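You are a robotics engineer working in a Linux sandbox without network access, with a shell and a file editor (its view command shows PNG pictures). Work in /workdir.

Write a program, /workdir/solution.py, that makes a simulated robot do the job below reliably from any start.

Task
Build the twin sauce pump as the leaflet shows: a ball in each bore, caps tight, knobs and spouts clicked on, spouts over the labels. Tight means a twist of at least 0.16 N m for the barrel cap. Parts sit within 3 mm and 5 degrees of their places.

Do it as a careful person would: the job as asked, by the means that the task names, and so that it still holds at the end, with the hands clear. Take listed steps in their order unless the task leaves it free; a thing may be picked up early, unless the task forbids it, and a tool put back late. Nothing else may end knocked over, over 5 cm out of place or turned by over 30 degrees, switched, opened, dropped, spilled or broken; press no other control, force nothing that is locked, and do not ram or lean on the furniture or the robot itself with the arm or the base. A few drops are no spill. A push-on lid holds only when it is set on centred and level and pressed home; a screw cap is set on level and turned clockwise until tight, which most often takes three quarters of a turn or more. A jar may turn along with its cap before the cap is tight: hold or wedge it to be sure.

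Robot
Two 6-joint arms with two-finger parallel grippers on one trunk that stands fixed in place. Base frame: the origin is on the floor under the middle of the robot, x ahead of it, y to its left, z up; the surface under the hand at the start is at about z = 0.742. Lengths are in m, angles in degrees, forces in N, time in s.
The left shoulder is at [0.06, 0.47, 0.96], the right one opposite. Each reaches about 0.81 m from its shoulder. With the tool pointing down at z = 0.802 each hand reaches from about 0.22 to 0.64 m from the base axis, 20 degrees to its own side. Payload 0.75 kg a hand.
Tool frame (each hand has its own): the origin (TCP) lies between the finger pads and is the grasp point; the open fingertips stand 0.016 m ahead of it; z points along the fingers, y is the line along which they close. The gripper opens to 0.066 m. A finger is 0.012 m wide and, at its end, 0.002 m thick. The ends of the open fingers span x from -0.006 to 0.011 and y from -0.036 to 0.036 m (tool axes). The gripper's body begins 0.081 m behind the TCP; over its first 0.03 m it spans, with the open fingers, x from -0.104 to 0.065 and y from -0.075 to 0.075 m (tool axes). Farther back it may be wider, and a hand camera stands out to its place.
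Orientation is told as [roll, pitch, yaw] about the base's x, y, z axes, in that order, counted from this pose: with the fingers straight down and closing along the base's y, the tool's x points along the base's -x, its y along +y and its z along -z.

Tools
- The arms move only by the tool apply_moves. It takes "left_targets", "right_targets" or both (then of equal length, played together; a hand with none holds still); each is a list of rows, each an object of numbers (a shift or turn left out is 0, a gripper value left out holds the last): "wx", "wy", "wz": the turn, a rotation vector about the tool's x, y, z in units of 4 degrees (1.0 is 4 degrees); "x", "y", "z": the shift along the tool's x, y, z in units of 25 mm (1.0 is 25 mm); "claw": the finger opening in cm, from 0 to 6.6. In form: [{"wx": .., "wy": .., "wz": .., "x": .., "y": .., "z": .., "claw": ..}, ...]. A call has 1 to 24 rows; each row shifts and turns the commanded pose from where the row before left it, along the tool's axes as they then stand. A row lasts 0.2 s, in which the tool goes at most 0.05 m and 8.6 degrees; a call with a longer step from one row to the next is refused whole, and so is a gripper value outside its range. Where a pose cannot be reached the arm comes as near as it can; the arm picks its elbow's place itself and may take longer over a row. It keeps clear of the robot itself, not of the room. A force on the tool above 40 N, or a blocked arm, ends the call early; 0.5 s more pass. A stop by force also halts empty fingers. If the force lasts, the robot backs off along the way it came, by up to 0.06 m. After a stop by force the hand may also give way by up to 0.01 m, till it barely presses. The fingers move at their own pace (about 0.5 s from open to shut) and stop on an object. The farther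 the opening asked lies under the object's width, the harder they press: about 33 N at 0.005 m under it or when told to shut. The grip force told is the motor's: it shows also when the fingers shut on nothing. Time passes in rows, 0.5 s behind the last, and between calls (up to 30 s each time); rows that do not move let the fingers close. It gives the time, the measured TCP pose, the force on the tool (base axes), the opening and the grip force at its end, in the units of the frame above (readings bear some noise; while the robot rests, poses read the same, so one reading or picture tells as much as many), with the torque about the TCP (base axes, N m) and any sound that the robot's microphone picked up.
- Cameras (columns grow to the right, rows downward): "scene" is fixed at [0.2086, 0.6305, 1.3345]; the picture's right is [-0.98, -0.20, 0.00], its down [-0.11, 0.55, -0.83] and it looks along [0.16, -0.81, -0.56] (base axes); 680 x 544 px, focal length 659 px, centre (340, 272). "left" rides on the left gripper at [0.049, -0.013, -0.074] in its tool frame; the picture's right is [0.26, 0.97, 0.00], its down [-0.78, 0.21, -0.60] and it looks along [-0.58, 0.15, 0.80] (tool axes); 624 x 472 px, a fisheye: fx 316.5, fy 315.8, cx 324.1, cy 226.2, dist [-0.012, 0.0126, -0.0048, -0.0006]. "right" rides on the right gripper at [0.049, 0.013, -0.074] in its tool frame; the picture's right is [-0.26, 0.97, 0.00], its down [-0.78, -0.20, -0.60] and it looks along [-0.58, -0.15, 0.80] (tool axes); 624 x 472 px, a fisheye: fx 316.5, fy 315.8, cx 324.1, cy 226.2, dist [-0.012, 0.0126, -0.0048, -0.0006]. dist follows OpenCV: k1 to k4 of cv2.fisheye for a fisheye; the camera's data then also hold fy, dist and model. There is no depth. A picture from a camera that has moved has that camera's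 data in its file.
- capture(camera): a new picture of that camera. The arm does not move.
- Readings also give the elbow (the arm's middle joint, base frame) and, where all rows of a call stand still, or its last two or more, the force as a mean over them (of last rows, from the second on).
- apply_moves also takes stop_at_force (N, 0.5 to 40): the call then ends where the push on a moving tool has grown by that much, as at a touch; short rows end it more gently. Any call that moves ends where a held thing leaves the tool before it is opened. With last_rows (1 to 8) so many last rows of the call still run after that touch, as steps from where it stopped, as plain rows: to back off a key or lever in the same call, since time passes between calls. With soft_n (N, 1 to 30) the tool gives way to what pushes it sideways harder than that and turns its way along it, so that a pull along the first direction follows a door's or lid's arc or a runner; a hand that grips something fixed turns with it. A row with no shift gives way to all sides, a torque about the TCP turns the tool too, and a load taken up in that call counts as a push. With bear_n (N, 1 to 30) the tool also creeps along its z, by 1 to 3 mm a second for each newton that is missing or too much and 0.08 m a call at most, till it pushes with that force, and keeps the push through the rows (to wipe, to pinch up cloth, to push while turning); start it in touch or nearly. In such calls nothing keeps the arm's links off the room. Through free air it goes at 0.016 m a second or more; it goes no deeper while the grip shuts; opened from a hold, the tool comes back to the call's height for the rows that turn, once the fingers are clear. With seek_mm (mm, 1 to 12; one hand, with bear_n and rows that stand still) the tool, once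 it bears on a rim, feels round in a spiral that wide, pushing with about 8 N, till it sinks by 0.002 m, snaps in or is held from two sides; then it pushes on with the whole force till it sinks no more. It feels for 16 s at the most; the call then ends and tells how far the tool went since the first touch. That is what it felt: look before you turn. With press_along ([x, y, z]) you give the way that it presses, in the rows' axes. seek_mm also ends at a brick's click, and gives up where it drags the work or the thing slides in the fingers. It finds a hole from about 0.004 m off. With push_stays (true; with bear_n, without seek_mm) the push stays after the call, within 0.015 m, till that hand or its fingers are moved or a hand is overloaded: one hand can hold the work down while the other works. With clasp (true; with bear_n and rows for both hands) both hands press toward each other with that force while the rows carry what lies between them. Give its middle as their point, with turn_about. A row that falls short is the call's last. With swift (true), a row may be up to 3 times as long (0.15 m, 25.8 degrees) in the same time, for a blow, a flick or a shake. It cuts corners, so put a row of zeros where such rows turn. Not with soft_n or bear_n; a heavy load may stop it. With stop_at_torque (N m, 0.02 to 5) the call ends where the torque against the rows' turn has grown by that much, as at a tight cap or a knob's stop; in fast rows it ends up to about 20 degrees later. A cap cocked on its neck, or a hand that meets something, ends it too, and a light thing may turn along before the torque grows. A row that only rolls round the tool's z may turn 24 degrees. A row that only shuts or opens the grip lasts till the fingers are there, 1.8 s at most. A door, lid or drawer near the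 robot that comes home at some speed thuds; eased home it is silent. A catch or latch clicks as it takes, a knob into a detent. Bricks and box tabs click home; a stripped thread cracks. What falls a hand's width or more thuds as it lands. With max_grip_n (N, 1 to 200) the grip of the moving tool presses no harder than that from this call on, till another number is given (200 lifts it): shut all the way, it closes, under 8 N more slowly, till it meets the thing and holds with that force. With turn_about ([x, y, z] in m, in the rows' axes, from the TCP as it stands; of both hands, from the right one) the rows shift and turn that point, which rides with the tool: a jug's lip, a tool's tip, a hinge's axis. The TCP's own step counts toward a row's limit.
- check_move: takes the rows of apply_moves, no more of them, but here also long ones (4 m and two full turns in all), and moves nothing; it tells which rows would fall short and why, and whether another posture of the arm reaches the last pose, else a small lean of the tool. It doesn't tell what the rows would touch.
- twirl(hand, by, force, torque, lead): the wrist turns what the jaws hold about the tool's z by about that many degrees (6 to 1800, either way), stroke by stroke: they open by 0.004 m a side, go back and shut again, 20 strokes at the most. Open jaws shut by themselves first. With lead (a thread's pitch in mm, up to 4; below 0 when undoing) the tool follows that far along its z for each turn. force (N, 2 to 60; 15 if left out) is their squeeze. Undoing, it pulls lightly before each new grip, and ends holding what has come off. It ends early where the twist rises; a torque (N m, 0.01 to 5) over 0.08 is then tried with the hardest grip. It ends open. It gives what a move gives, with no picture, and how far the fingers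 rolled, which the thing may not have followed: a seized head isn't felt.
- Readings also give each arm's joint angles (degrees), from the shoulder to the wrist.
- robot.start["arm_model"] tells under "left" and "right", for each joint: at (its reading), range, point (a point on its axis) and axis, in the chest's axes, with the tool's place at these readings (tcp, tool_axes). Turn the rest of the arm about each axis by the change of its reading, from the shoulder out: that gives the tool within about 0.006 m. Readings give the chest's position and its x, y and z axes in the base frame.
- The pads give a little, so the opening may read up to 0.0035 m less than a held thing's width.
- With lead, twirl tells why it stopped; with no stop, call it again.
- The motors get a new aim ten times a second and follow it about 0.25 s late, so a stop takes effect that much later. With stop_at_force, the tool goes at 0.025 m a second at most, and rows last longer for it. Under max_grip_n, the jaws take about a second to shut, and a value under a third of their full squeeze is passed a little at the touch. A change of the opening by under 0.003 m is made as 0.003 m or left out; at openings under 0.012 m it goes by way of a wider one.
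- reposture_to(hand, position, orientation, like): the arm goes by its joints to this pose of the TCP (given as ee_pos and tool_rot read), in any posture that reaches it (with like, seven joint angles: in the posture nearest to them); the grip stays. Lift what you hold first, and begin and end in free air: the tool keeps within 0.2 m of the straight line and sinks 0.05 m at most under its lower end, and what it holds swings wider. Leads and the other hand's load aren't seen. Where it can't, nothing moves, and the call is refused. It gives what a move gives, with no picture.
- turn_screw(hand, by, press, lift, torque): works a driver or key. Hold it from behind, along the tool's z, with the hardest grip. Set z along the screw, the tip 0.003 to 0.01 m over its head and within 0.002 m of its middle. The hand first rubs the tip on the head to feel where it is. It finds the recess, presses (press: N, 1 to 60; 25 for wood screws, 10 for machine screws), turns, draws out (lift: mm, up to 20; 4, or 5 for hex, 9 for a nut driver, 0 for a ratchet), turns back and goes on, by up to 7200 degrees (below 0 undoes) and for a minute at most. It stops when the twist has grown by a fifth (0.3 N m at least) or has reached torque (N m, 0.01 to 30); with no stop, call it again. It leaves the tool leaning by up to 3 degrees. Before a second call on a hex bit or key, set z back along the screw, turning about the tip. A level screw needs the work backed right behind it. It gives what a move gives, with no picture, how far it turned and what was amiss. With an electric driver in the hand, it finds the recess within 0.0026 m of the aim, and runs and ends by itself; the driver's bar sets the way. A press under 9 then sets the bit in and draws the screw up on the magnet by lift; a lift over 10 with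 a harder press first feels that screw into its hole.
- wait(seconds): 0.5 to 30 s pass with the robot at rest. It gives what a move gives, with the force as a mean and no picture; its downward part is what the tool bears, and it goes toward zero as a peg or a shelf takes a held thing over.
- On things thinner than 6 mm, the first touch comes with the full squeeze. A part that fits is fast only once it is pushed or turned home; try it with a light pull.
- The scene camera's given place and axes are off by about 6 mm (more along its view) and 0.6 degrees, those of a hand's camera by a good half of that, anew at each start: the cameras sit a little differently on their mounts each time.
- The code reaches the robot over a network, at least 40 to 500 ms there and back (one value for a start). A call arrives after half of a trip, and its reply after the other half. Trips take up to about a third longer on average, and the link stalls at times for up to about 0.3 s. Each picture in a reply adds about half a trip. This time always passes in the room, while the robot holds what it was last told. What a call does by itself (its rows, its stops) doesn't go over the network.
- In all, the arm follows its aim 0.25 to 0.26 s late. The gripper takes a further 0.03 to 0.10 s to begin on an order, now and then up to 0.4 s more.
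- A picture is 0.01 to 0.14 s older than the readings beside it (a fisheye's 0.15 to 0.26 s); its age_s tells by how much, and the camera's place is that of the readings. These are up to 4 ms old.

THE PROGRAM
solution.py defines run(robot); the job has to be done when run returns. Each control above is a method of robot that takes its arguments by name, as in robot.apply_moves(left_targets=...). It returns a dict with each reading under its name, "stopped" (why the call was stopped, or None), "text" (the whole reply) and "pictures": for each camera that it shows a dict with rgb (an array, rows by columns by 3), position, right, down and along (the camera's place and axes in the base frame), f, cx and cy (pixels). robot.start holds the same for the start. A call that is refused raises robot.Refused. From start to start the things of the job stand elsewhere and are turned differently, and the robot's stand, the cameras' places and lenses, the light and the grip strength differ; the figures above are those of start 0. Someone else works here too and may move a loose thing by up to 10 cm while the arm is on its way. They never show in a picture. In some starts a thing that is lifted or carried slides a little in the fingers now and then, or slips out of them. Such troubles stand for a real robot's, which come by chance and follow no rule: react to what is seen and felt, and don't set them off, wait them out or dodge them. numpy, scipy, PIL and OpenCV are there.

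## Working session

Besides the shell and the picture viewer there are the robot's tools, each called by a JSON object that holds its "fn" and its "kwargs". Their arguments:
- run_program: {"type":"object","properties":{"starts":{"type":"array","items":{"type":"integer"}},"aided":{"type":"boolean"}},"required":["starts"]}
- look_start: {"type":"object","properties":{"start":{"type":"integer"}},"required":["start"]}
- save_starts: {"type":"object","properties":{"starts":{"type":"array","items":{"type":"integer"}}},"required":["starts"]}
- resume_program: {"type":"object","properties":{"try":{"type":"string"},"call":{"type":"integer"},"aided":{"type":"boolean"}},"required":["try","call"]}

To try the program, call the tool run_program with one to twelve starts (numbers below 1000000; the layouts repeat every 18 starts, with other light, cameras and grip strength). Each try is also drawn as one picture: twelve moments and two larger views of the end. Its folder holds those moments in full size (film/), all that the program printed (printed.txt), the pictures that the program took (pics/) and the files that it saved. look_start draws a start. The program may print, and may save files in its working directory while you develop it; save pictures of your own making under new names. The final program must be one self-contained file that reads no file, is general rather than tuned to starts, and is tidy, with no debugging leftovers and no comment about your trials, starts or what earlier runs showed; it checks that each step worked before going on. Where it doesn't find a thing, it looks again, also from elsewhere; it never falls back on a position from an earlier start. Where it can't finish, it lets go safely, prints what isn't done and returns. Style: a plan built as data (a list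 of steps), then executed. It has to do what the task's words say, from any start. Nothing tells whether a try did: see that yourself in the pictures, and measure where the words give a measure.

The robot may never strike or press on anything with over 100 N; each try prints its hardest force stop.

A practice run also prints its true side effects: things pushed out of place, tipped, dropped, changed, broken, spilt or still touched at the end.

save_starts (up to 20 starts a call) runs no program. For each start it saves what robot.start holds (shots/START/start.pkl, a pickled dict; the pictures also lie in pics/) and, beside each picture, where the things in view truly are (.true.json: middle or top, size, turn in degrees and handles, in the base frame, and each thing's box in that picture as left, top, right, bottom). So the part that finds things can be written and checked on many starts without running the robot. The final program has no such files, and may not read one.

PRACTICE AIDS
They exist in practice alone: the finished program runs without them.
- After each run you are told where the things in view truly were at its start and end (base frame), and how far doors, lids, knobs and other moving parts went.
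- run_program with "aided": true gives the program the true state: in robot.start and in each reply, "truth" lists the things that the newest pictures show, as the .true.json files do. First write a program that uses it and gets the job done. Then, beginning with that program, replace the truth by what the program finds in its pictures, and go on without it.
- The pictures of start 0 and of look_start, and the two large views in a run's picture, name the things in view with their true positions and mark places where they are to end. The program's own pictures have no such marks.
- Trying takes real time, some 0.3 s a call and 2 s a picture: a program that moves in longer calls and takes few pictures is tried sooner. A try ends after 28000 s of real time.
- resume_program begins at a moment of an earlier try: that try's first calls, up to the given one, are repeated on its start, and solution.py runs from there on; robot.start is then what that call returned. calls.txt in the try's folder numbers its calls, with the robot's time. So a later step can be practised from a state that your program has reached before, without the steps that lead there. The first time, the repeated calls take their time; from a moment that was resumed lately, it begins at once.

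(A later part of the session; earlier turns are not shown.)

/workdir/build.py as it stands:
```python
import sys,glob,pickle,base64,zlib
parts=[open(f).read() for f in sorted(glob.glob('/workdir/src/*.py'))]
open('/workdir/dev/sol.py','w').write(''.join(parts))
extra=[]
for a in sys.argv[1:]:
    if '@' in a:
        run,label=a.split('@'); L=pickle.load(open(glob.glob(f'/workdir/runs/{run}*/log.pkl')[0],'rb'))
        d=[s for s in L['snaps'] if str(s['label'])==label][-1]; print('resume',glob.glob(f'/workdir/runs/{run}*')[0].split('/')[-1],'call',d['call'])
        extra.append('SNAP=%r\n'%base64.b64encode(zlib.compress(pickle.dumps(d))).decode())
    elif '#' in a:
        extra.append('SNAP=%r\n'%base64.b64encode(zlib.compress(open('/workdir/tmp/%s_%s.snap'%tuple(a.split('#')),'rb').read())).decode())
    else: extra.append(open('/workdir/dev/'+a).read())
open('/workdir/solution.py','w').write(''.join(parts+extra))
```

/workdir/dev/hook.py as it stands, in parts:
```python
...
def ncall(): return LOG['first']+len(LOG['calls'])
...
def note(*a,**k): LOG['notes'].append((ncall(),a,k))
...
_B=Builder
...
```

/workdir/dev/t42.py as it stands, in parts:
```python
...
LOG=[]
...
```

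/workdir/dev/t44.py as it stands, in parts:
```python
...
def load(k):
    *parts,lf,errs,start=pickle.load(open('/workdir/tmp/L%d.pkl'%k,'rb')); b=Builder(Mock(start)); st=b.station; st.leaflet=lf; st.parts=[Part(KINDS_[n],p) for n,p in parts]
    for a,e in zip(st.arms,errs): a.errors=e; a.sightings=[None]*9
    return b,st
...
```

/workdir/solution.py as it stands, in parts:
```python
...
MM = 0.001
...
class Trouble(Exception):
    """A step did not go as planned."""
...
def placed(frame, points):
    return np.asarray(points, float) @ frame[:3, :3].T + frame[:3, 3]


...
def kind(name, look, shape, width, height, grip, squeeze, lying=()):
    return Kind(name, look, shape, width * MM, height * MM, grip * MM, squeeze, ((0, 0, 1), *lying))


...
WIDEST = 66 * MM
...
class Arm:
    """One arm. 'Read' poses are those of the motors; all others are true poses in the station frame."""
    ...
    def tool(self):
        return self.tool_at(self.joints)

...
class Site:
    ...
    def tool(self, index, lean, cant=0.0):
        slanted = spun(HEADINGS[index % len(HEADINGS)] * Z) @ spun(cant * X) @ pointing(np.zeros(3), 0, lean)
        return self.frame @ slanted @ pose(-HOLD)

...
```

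View /workdir/tmp/a.png

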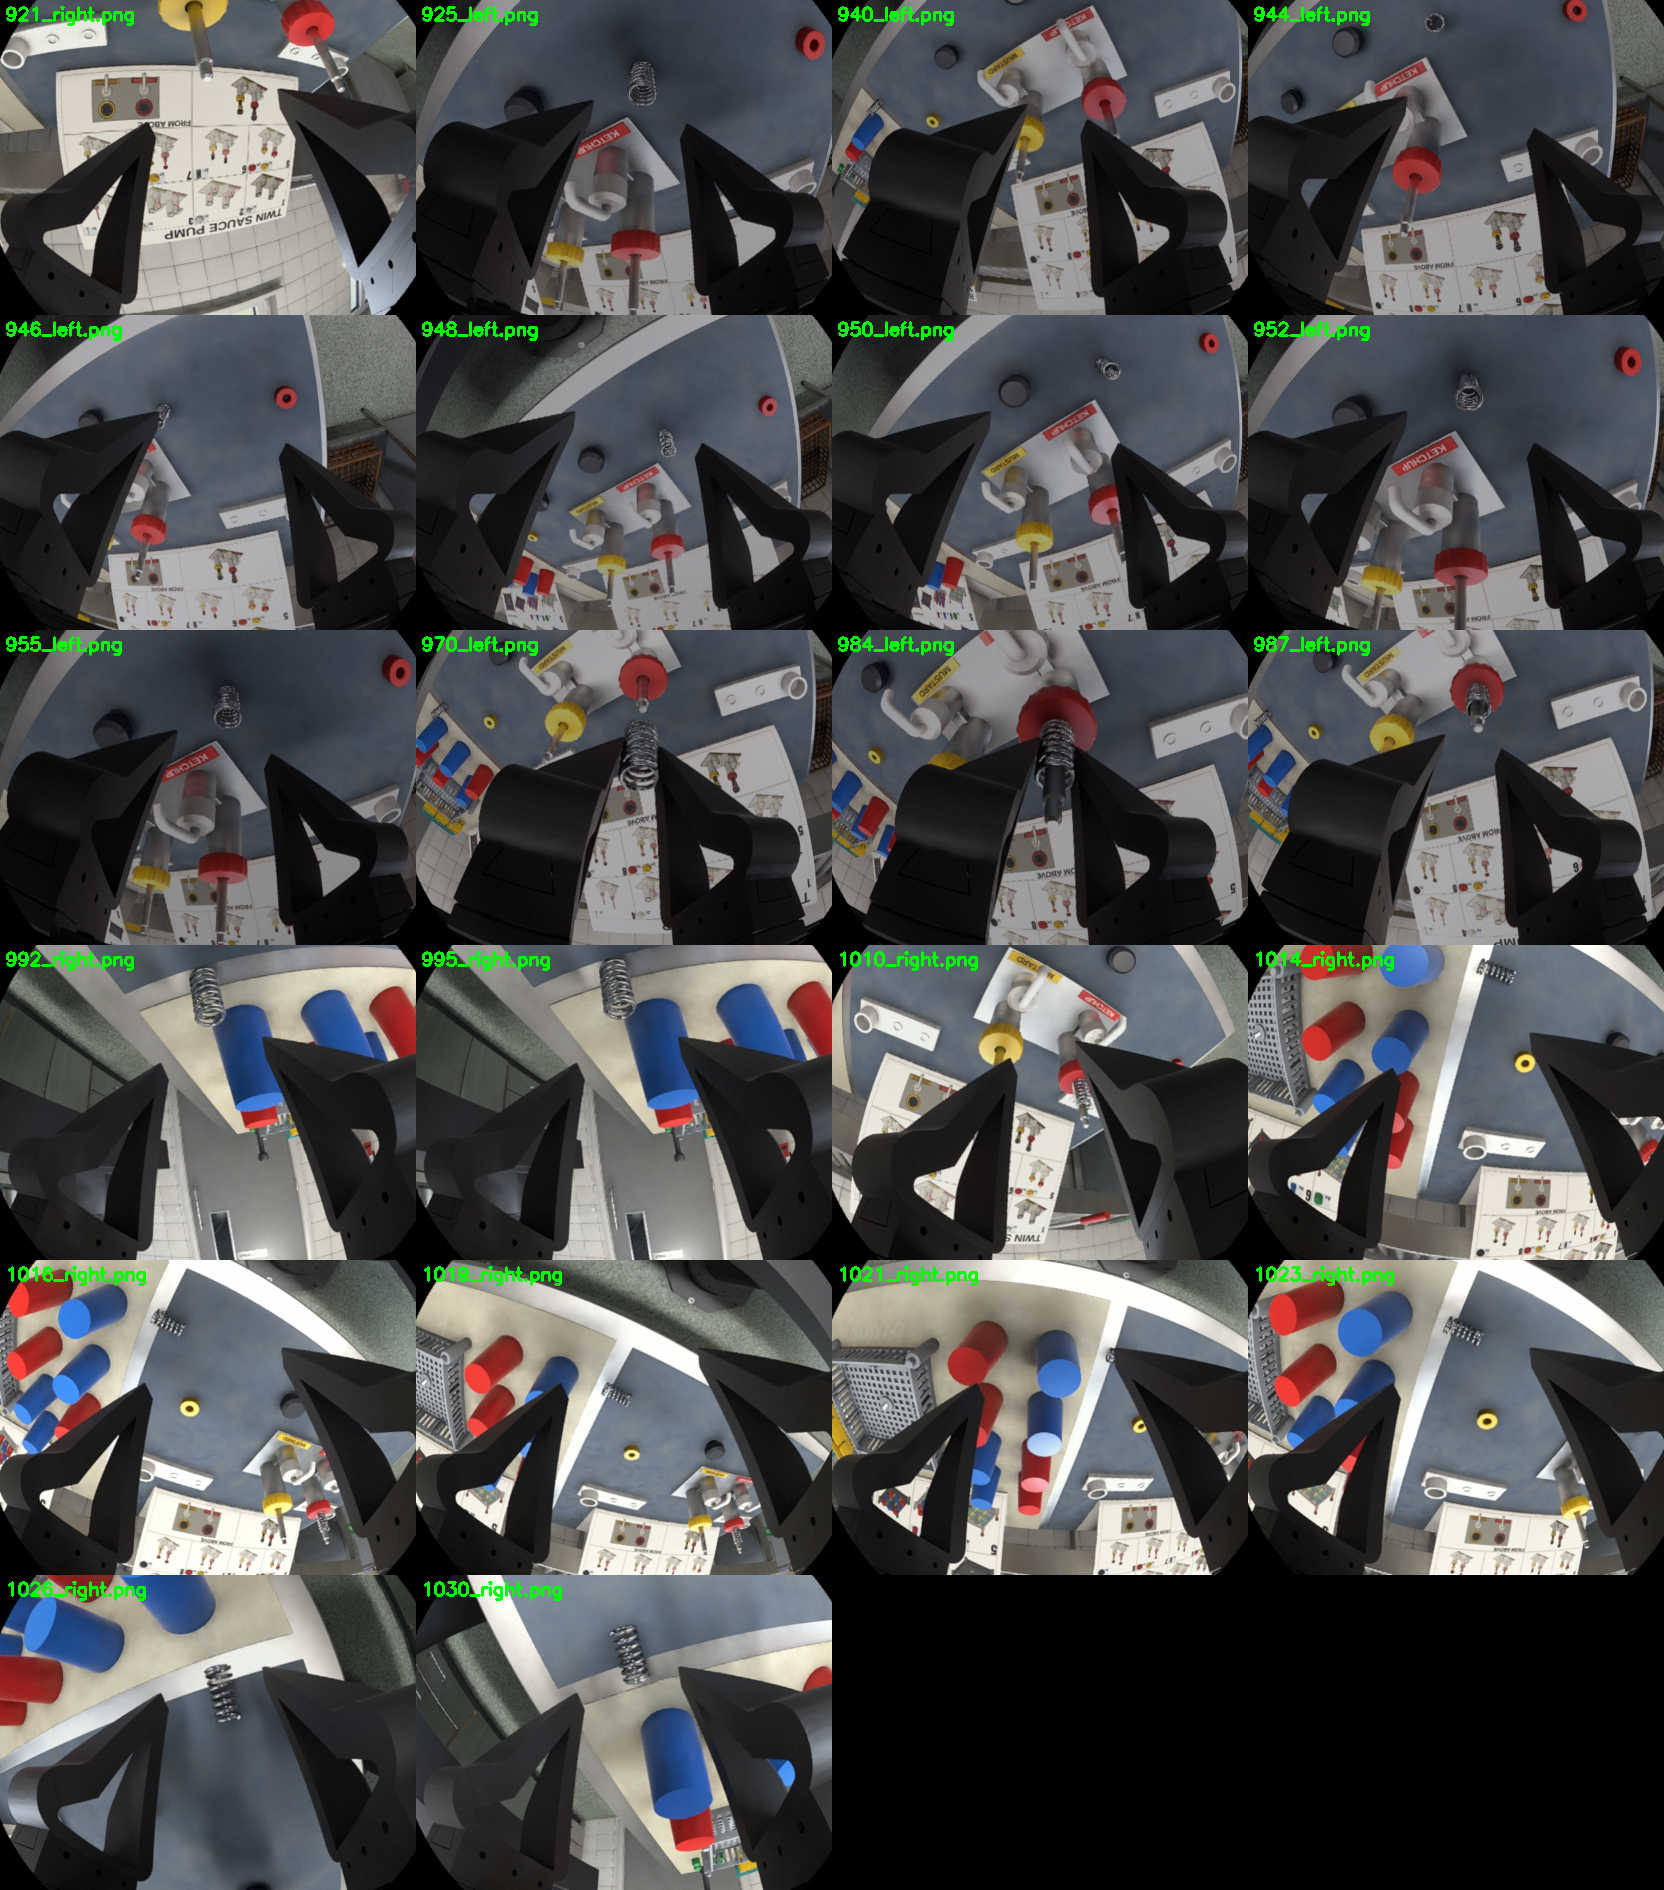

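```bash
cd /workdir; python3 - <<'EOF'
import cv2,glob,numpy as np
fs=sorted(glob.glob('runs/040_start113/pics/*.png'),key=lambda f:int(f.split('/')[-1].split('_')[0]))
sel=[f for f in fs if 1030<=int(f.split('/')[-1].split('_')[0])]
print(len(sel),[f.split('/')[-1][:-4] for f in sel])
ims=[]
for f in sel[:20]:
    im=cv2.resize(cv2.imread(f),(416,315)); cv2.putText(im,f.split('/')[-1],(5,20),0,0.6,(0,255,0),2); ims.append(im)
while len(ims)%4: ims.append(ims[0]*0)
cv2.imwrite('tmp/a.png',np.vstack([np.hstack(ims[i:i+4]) for i in range(0,len(ims),4)]))
EOF
```

```text
107 ['1030_right', '1043_right', '1054_right', '1058_right', '1061_right', '1064_right', '1067_right', '1079_right', '1093_left', '1098_left', '1100_left', '1102_left', '1104_left', '1106_left', '1108_left', '1111_right', '1113_right', '1115_right', '1117_right', '1120_left', '1122_left', '1124_left', '1126_left', '1128_left', '1130_left', '1133_left', '1138_left', '1141_left', '1143_left', '1145_left', '1147_left', '1150_left', '1153_right', '1156_left', '1158_left', '1160_left', '1162_left', '1164_left', '1166_left', '1169_right', '1171_right', '1173_right', '1175_right', '1178_left', '1180_left', '1183_left', '1187_left', '1189_left', '1191_left', '1193_left', '1195_left', '1197_left', '1199_left', '1201_left', '1203_left', '1206_left', '1209_right', '1211_right', '1213_right', '1215_right', '1217_right', '1219_right', '1222_right', '1226_right', '1229_left', '1231_left', '1233_left', '1235_left', '1238_left', '1241_right', '1244_left', '1246_left', '1248_left', '1250_left', '1252_left', '1254_left', '1257_right', '1260_right', '1262_right', '1264_right', '1267_left', '1270_left', '1274_left', '1276_left', '1278_left', '1280_left', '1282_left', '1284_left', '1286_left', '1288_left', '1290_left', '1292_left',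 '1294_left', '1297_right', '1299_right', '1301_right', '1303_right', '1306_right', '1310_right', '1313_left', '1315_left', '1317_left', '1319_left', '1323_left', '1325_left', '1328_left', '1331_left']
```

View /workdir/tmp/a.png

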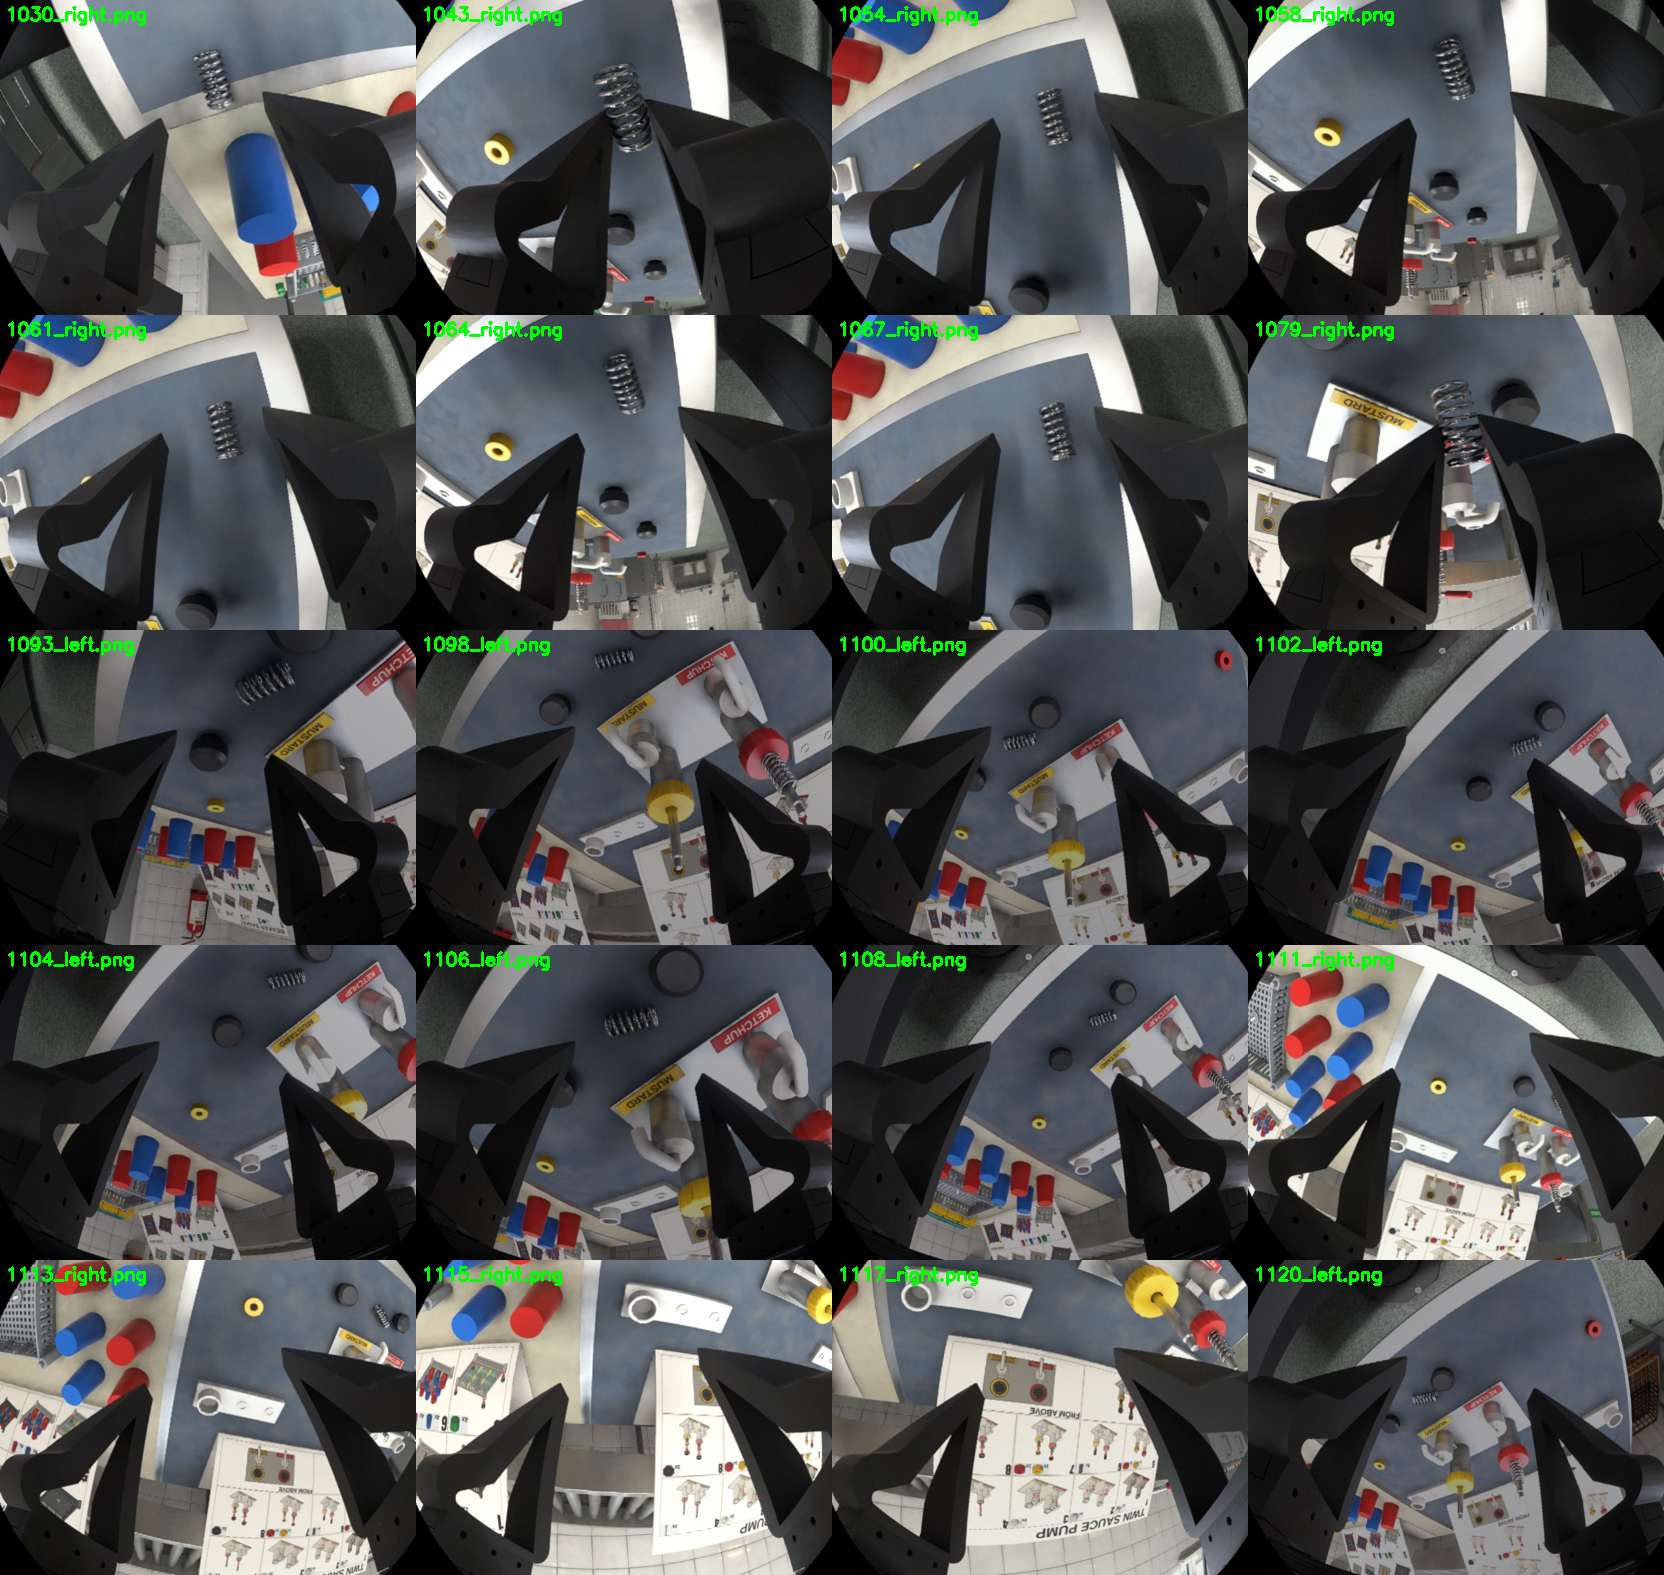

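{"fn": "save_starts", "kwargs": {"starts": [113]}}

```text
shots/113: start.pkl, pics/000_scene.true.json, pics/000_right.true.json, pics/000_left.true.json
```

```bash
cd /workdir; python3 -c "
import pickle; s=pickle.load(open('shots/113/start.pkl','rb')); print(s['left_ee_pos'],s['right_ee_pos'])"
cat > dev/drop.py <<'EOF'

# ---- dev: lets parts fall now and then ----
DROP=dict(p=0.3,carry=0.2,kinds=None,armed=None,rng=None,count={},most=2)
_shut=_B.shut
def _shut2(self,arm,part):
    _shut(self,arm,part); D=DROP
    if D['rng'] is None:
        p=LOG['start']['left_ee_pos']; D['rng']=np.random.default_rng(int(abs(p[0])*1e4)*10007+int(abs(p[1])*1e4))
        if np.allclose(p,SPARE,atol=2e-4): D['p']=0
    D['armed']=None; name=part.kind.name.split()[-1]
    p=D['p'].get(name,0) if isinstance(D['p'],dict) else D['p']
    if 'take' in STACK and D['rng'].random()<p and D['count'].get(STEP[0],0)<D['most']:
        D['armed']='go' if D['rng'].random()<D['carry'] and name!='ball' else 'rise'
_B.shut=_shut2
_send=Arm.send
def _send2(self,path,opening=None,rest=2,**o):
    D=DROP; b=B[0]
    if D['armed'] and b.held is not None and len(path)>=3 and STACK and STACK[-1]==D['armed']:
        k=int(D['rng'].integers(2,len(path)+1)); how=D['armed']; D['armed']=None; D['count'][STEP[0]]=D['count'].get(STEP[0],0)+1
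        _send(self,path[:k],rest=1); where=placed(self.tool@self.load,0*Z)
        _send(self,[],opening=min(self.opening+8*MM,WIDEST),rest=3); _send(self,[],opening=0,rest=4)
        self.aim,self.wish=self.read,self.joints; self.bias,self.lead,self.force=np.zeros(6),np.zeros(6),0
        print('   DROP',b.held.kind.name,how,where/MM,'call',ncall()); note('drop',b.held.kind.name,how,where)
        raise Trouble('dropped')
    return _send(self,path,opening,rest,**o)
Arm.send=_send2
EOF
python3 - <<'EOF'
import pickle; s=pickle.load(open('/workdir/shots/113/start.pkl','rb'))
open('/workdir/dev/drop.py','a').write('SPARE=%r\n'%list(map(float,s['left_ee_pos'])))
EOF
python3 build.py hook.py drop.py; tail -3 solution.py; cat dev/t42.py | head -50
```

```text
[0.3775, 0.3119, 1.0315] [0.3417, -0.0812, 0.9666]
    return _send(self,path,opening,rest,**o)
Arm.send=_send2
SPARE=[0.3775, 0.3119, 1.0315]
# dry run on a kinematic mock
from sol import *
import sol,pickle,sys,time,os
np.set_printoptions(precision=1,suppress=True,linewidth=200)
KINDS_={k.name:k for k in [BALL,SPOUT,PLUNGER,SPRING,KNOB,*CAPS.values(),*COLLARS.values()]}
class Mock:
    class Refused(Exception): pass
    def __init__(s,start): s.start=start; s.n=0; s.rows=0; s.pics=0
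def send(self,path,opening=None,rest=2,**o):
    self.robot.n+=1; self.robot.rows+=len(path)+rest
    for q in path: self.joints=np.clip(self.joints,q-DEAD_BAND,q+DEAD_BAND); self.aim=self.links(q)[-1]
    if opening is not None: self.opening=opening
Arm.send=send
def look(self): self.robot.pics+=1; return 1
Arm.look=look; Arm.bear=lambda s,p,f: setattr(s,'snapped',True)
Station.sight=lambda s,p,v: True; Station.track_pump=lambda s,v:True; Builder.sits=lambda s,*a:True; Builder.holds=lambda s,a,p:True
sol.fit_shape=lambda sh,g,*a,**k: Fit(g,np.eye(6)*1e9,1,100)
def shut(self,arm,part): arm.opening=part.kind.width; arm.load=inverse(arm.tool)@part.pose
Builder.shut=shut
LOG=[]
FAIL=set()
def measure(s,arm,part,base=None):
    arm.look()
    if 'fail' in sys.argv[0:1]+[os.environ.get('F','')] and part.kind.name not in FAIL: FAIL.add(part.kind.name); raise Trouble('test')
Builder.measure=measure
_c=Builder.carry_out
def carry(self,part,move):
    q=[move.arm.joints_for(t)[2]/DEG for t in(move.taking,move.setting)]; l=[angle(t[:3,2],-Z)/DEG for t in(move.taking,move.setting)]; far=np.hypot(*(move.setting[:2,3]-[0,0]))
    pump=abs(move.setting[0,3])<0.06 and abs(move.setting[1,3])<0.09
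    if move.cost>2.5 or not pump: LOG.append('%s%s(%d,%d)%s c%.1f l%d/%d e%d/%d k%.0f'%(move.arm.name[0].upper(),part.kind.name.split()[-1],*part.place[:2]/MM,'' if pump else '>(%d,%d)'%tuple(move.setting[:2,3]/MM),move.cost,*l,*q,self.station.room(part).clearance(move.taking,gape(part.kind))/MM))
    return _c(self,part,move)
Builder.carry_out=carry
_r=Builder.roll_up
def roll(self,arm,part): _r(self,arm,part); part.pose=levelled(part.pose)@spun(np.random.uniform(-1,1)*Z)
Builder.roll_up=roll
_s=Builder.stroke
def stroke(self,arm,axis,span):
    self.tt=getattr(self,'tt',0)
    if self.tt==0: LOG.append('screw %s l%d n%d'%(arm.name[0],angle(arm.tool[:3,2],-Z)/DEG+.5,span/DEG/15+.5))
    left=720*DEG-self.tt; arm.torque=0
    turned,_=_s(self,arm,axis,min(span,left)); self.tt+=turned
    if self.tt>719*DEG: self.tt=0; return turned,True
    return turned,False
Builder.stroke=stroke
for k in map(int,sys.argv[1:]):
    *parts,lf,errs,start=pickle.load(open('/workdir/tmp/L%d.pkl'%k,'rb')); r=Mock(start); b=Builder(r); st=b.station; st.leaflet=lf; st.parts=[Part(KINDS_[n],p) for n,p in parts]; np.random.seed(k)
    for a,e in zip(st.arms,errs): a.errors=e; a.sightings=[None]*9; a.joints=a.wish=a.joints_for(pointing(a.base*[1,1,0]+[0.21,-a.side*0.05,0.28],0))
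    LOG.clear(); t0=time.time(); ok=all(carry_through(b,s) for s in PLAN[1:])
    if not ok:
        seat=[s for s in SEATS if s not in b.seated][0]; p=b.loose(seat)[0]; room=st.room(p); print('   part',p.place/MM,p.tilt/DEG,np.arctan2(-p.pose[1,2],-p.pose[0,2])/DEG,'leaflet',np.array(lf)/MM,[(q.kind.name,((q.place-p.place)[:2]/MM).round().tolist()) for q in st.parts if 0<np.linalg.norm(q.place-p.place)<0.08])
```

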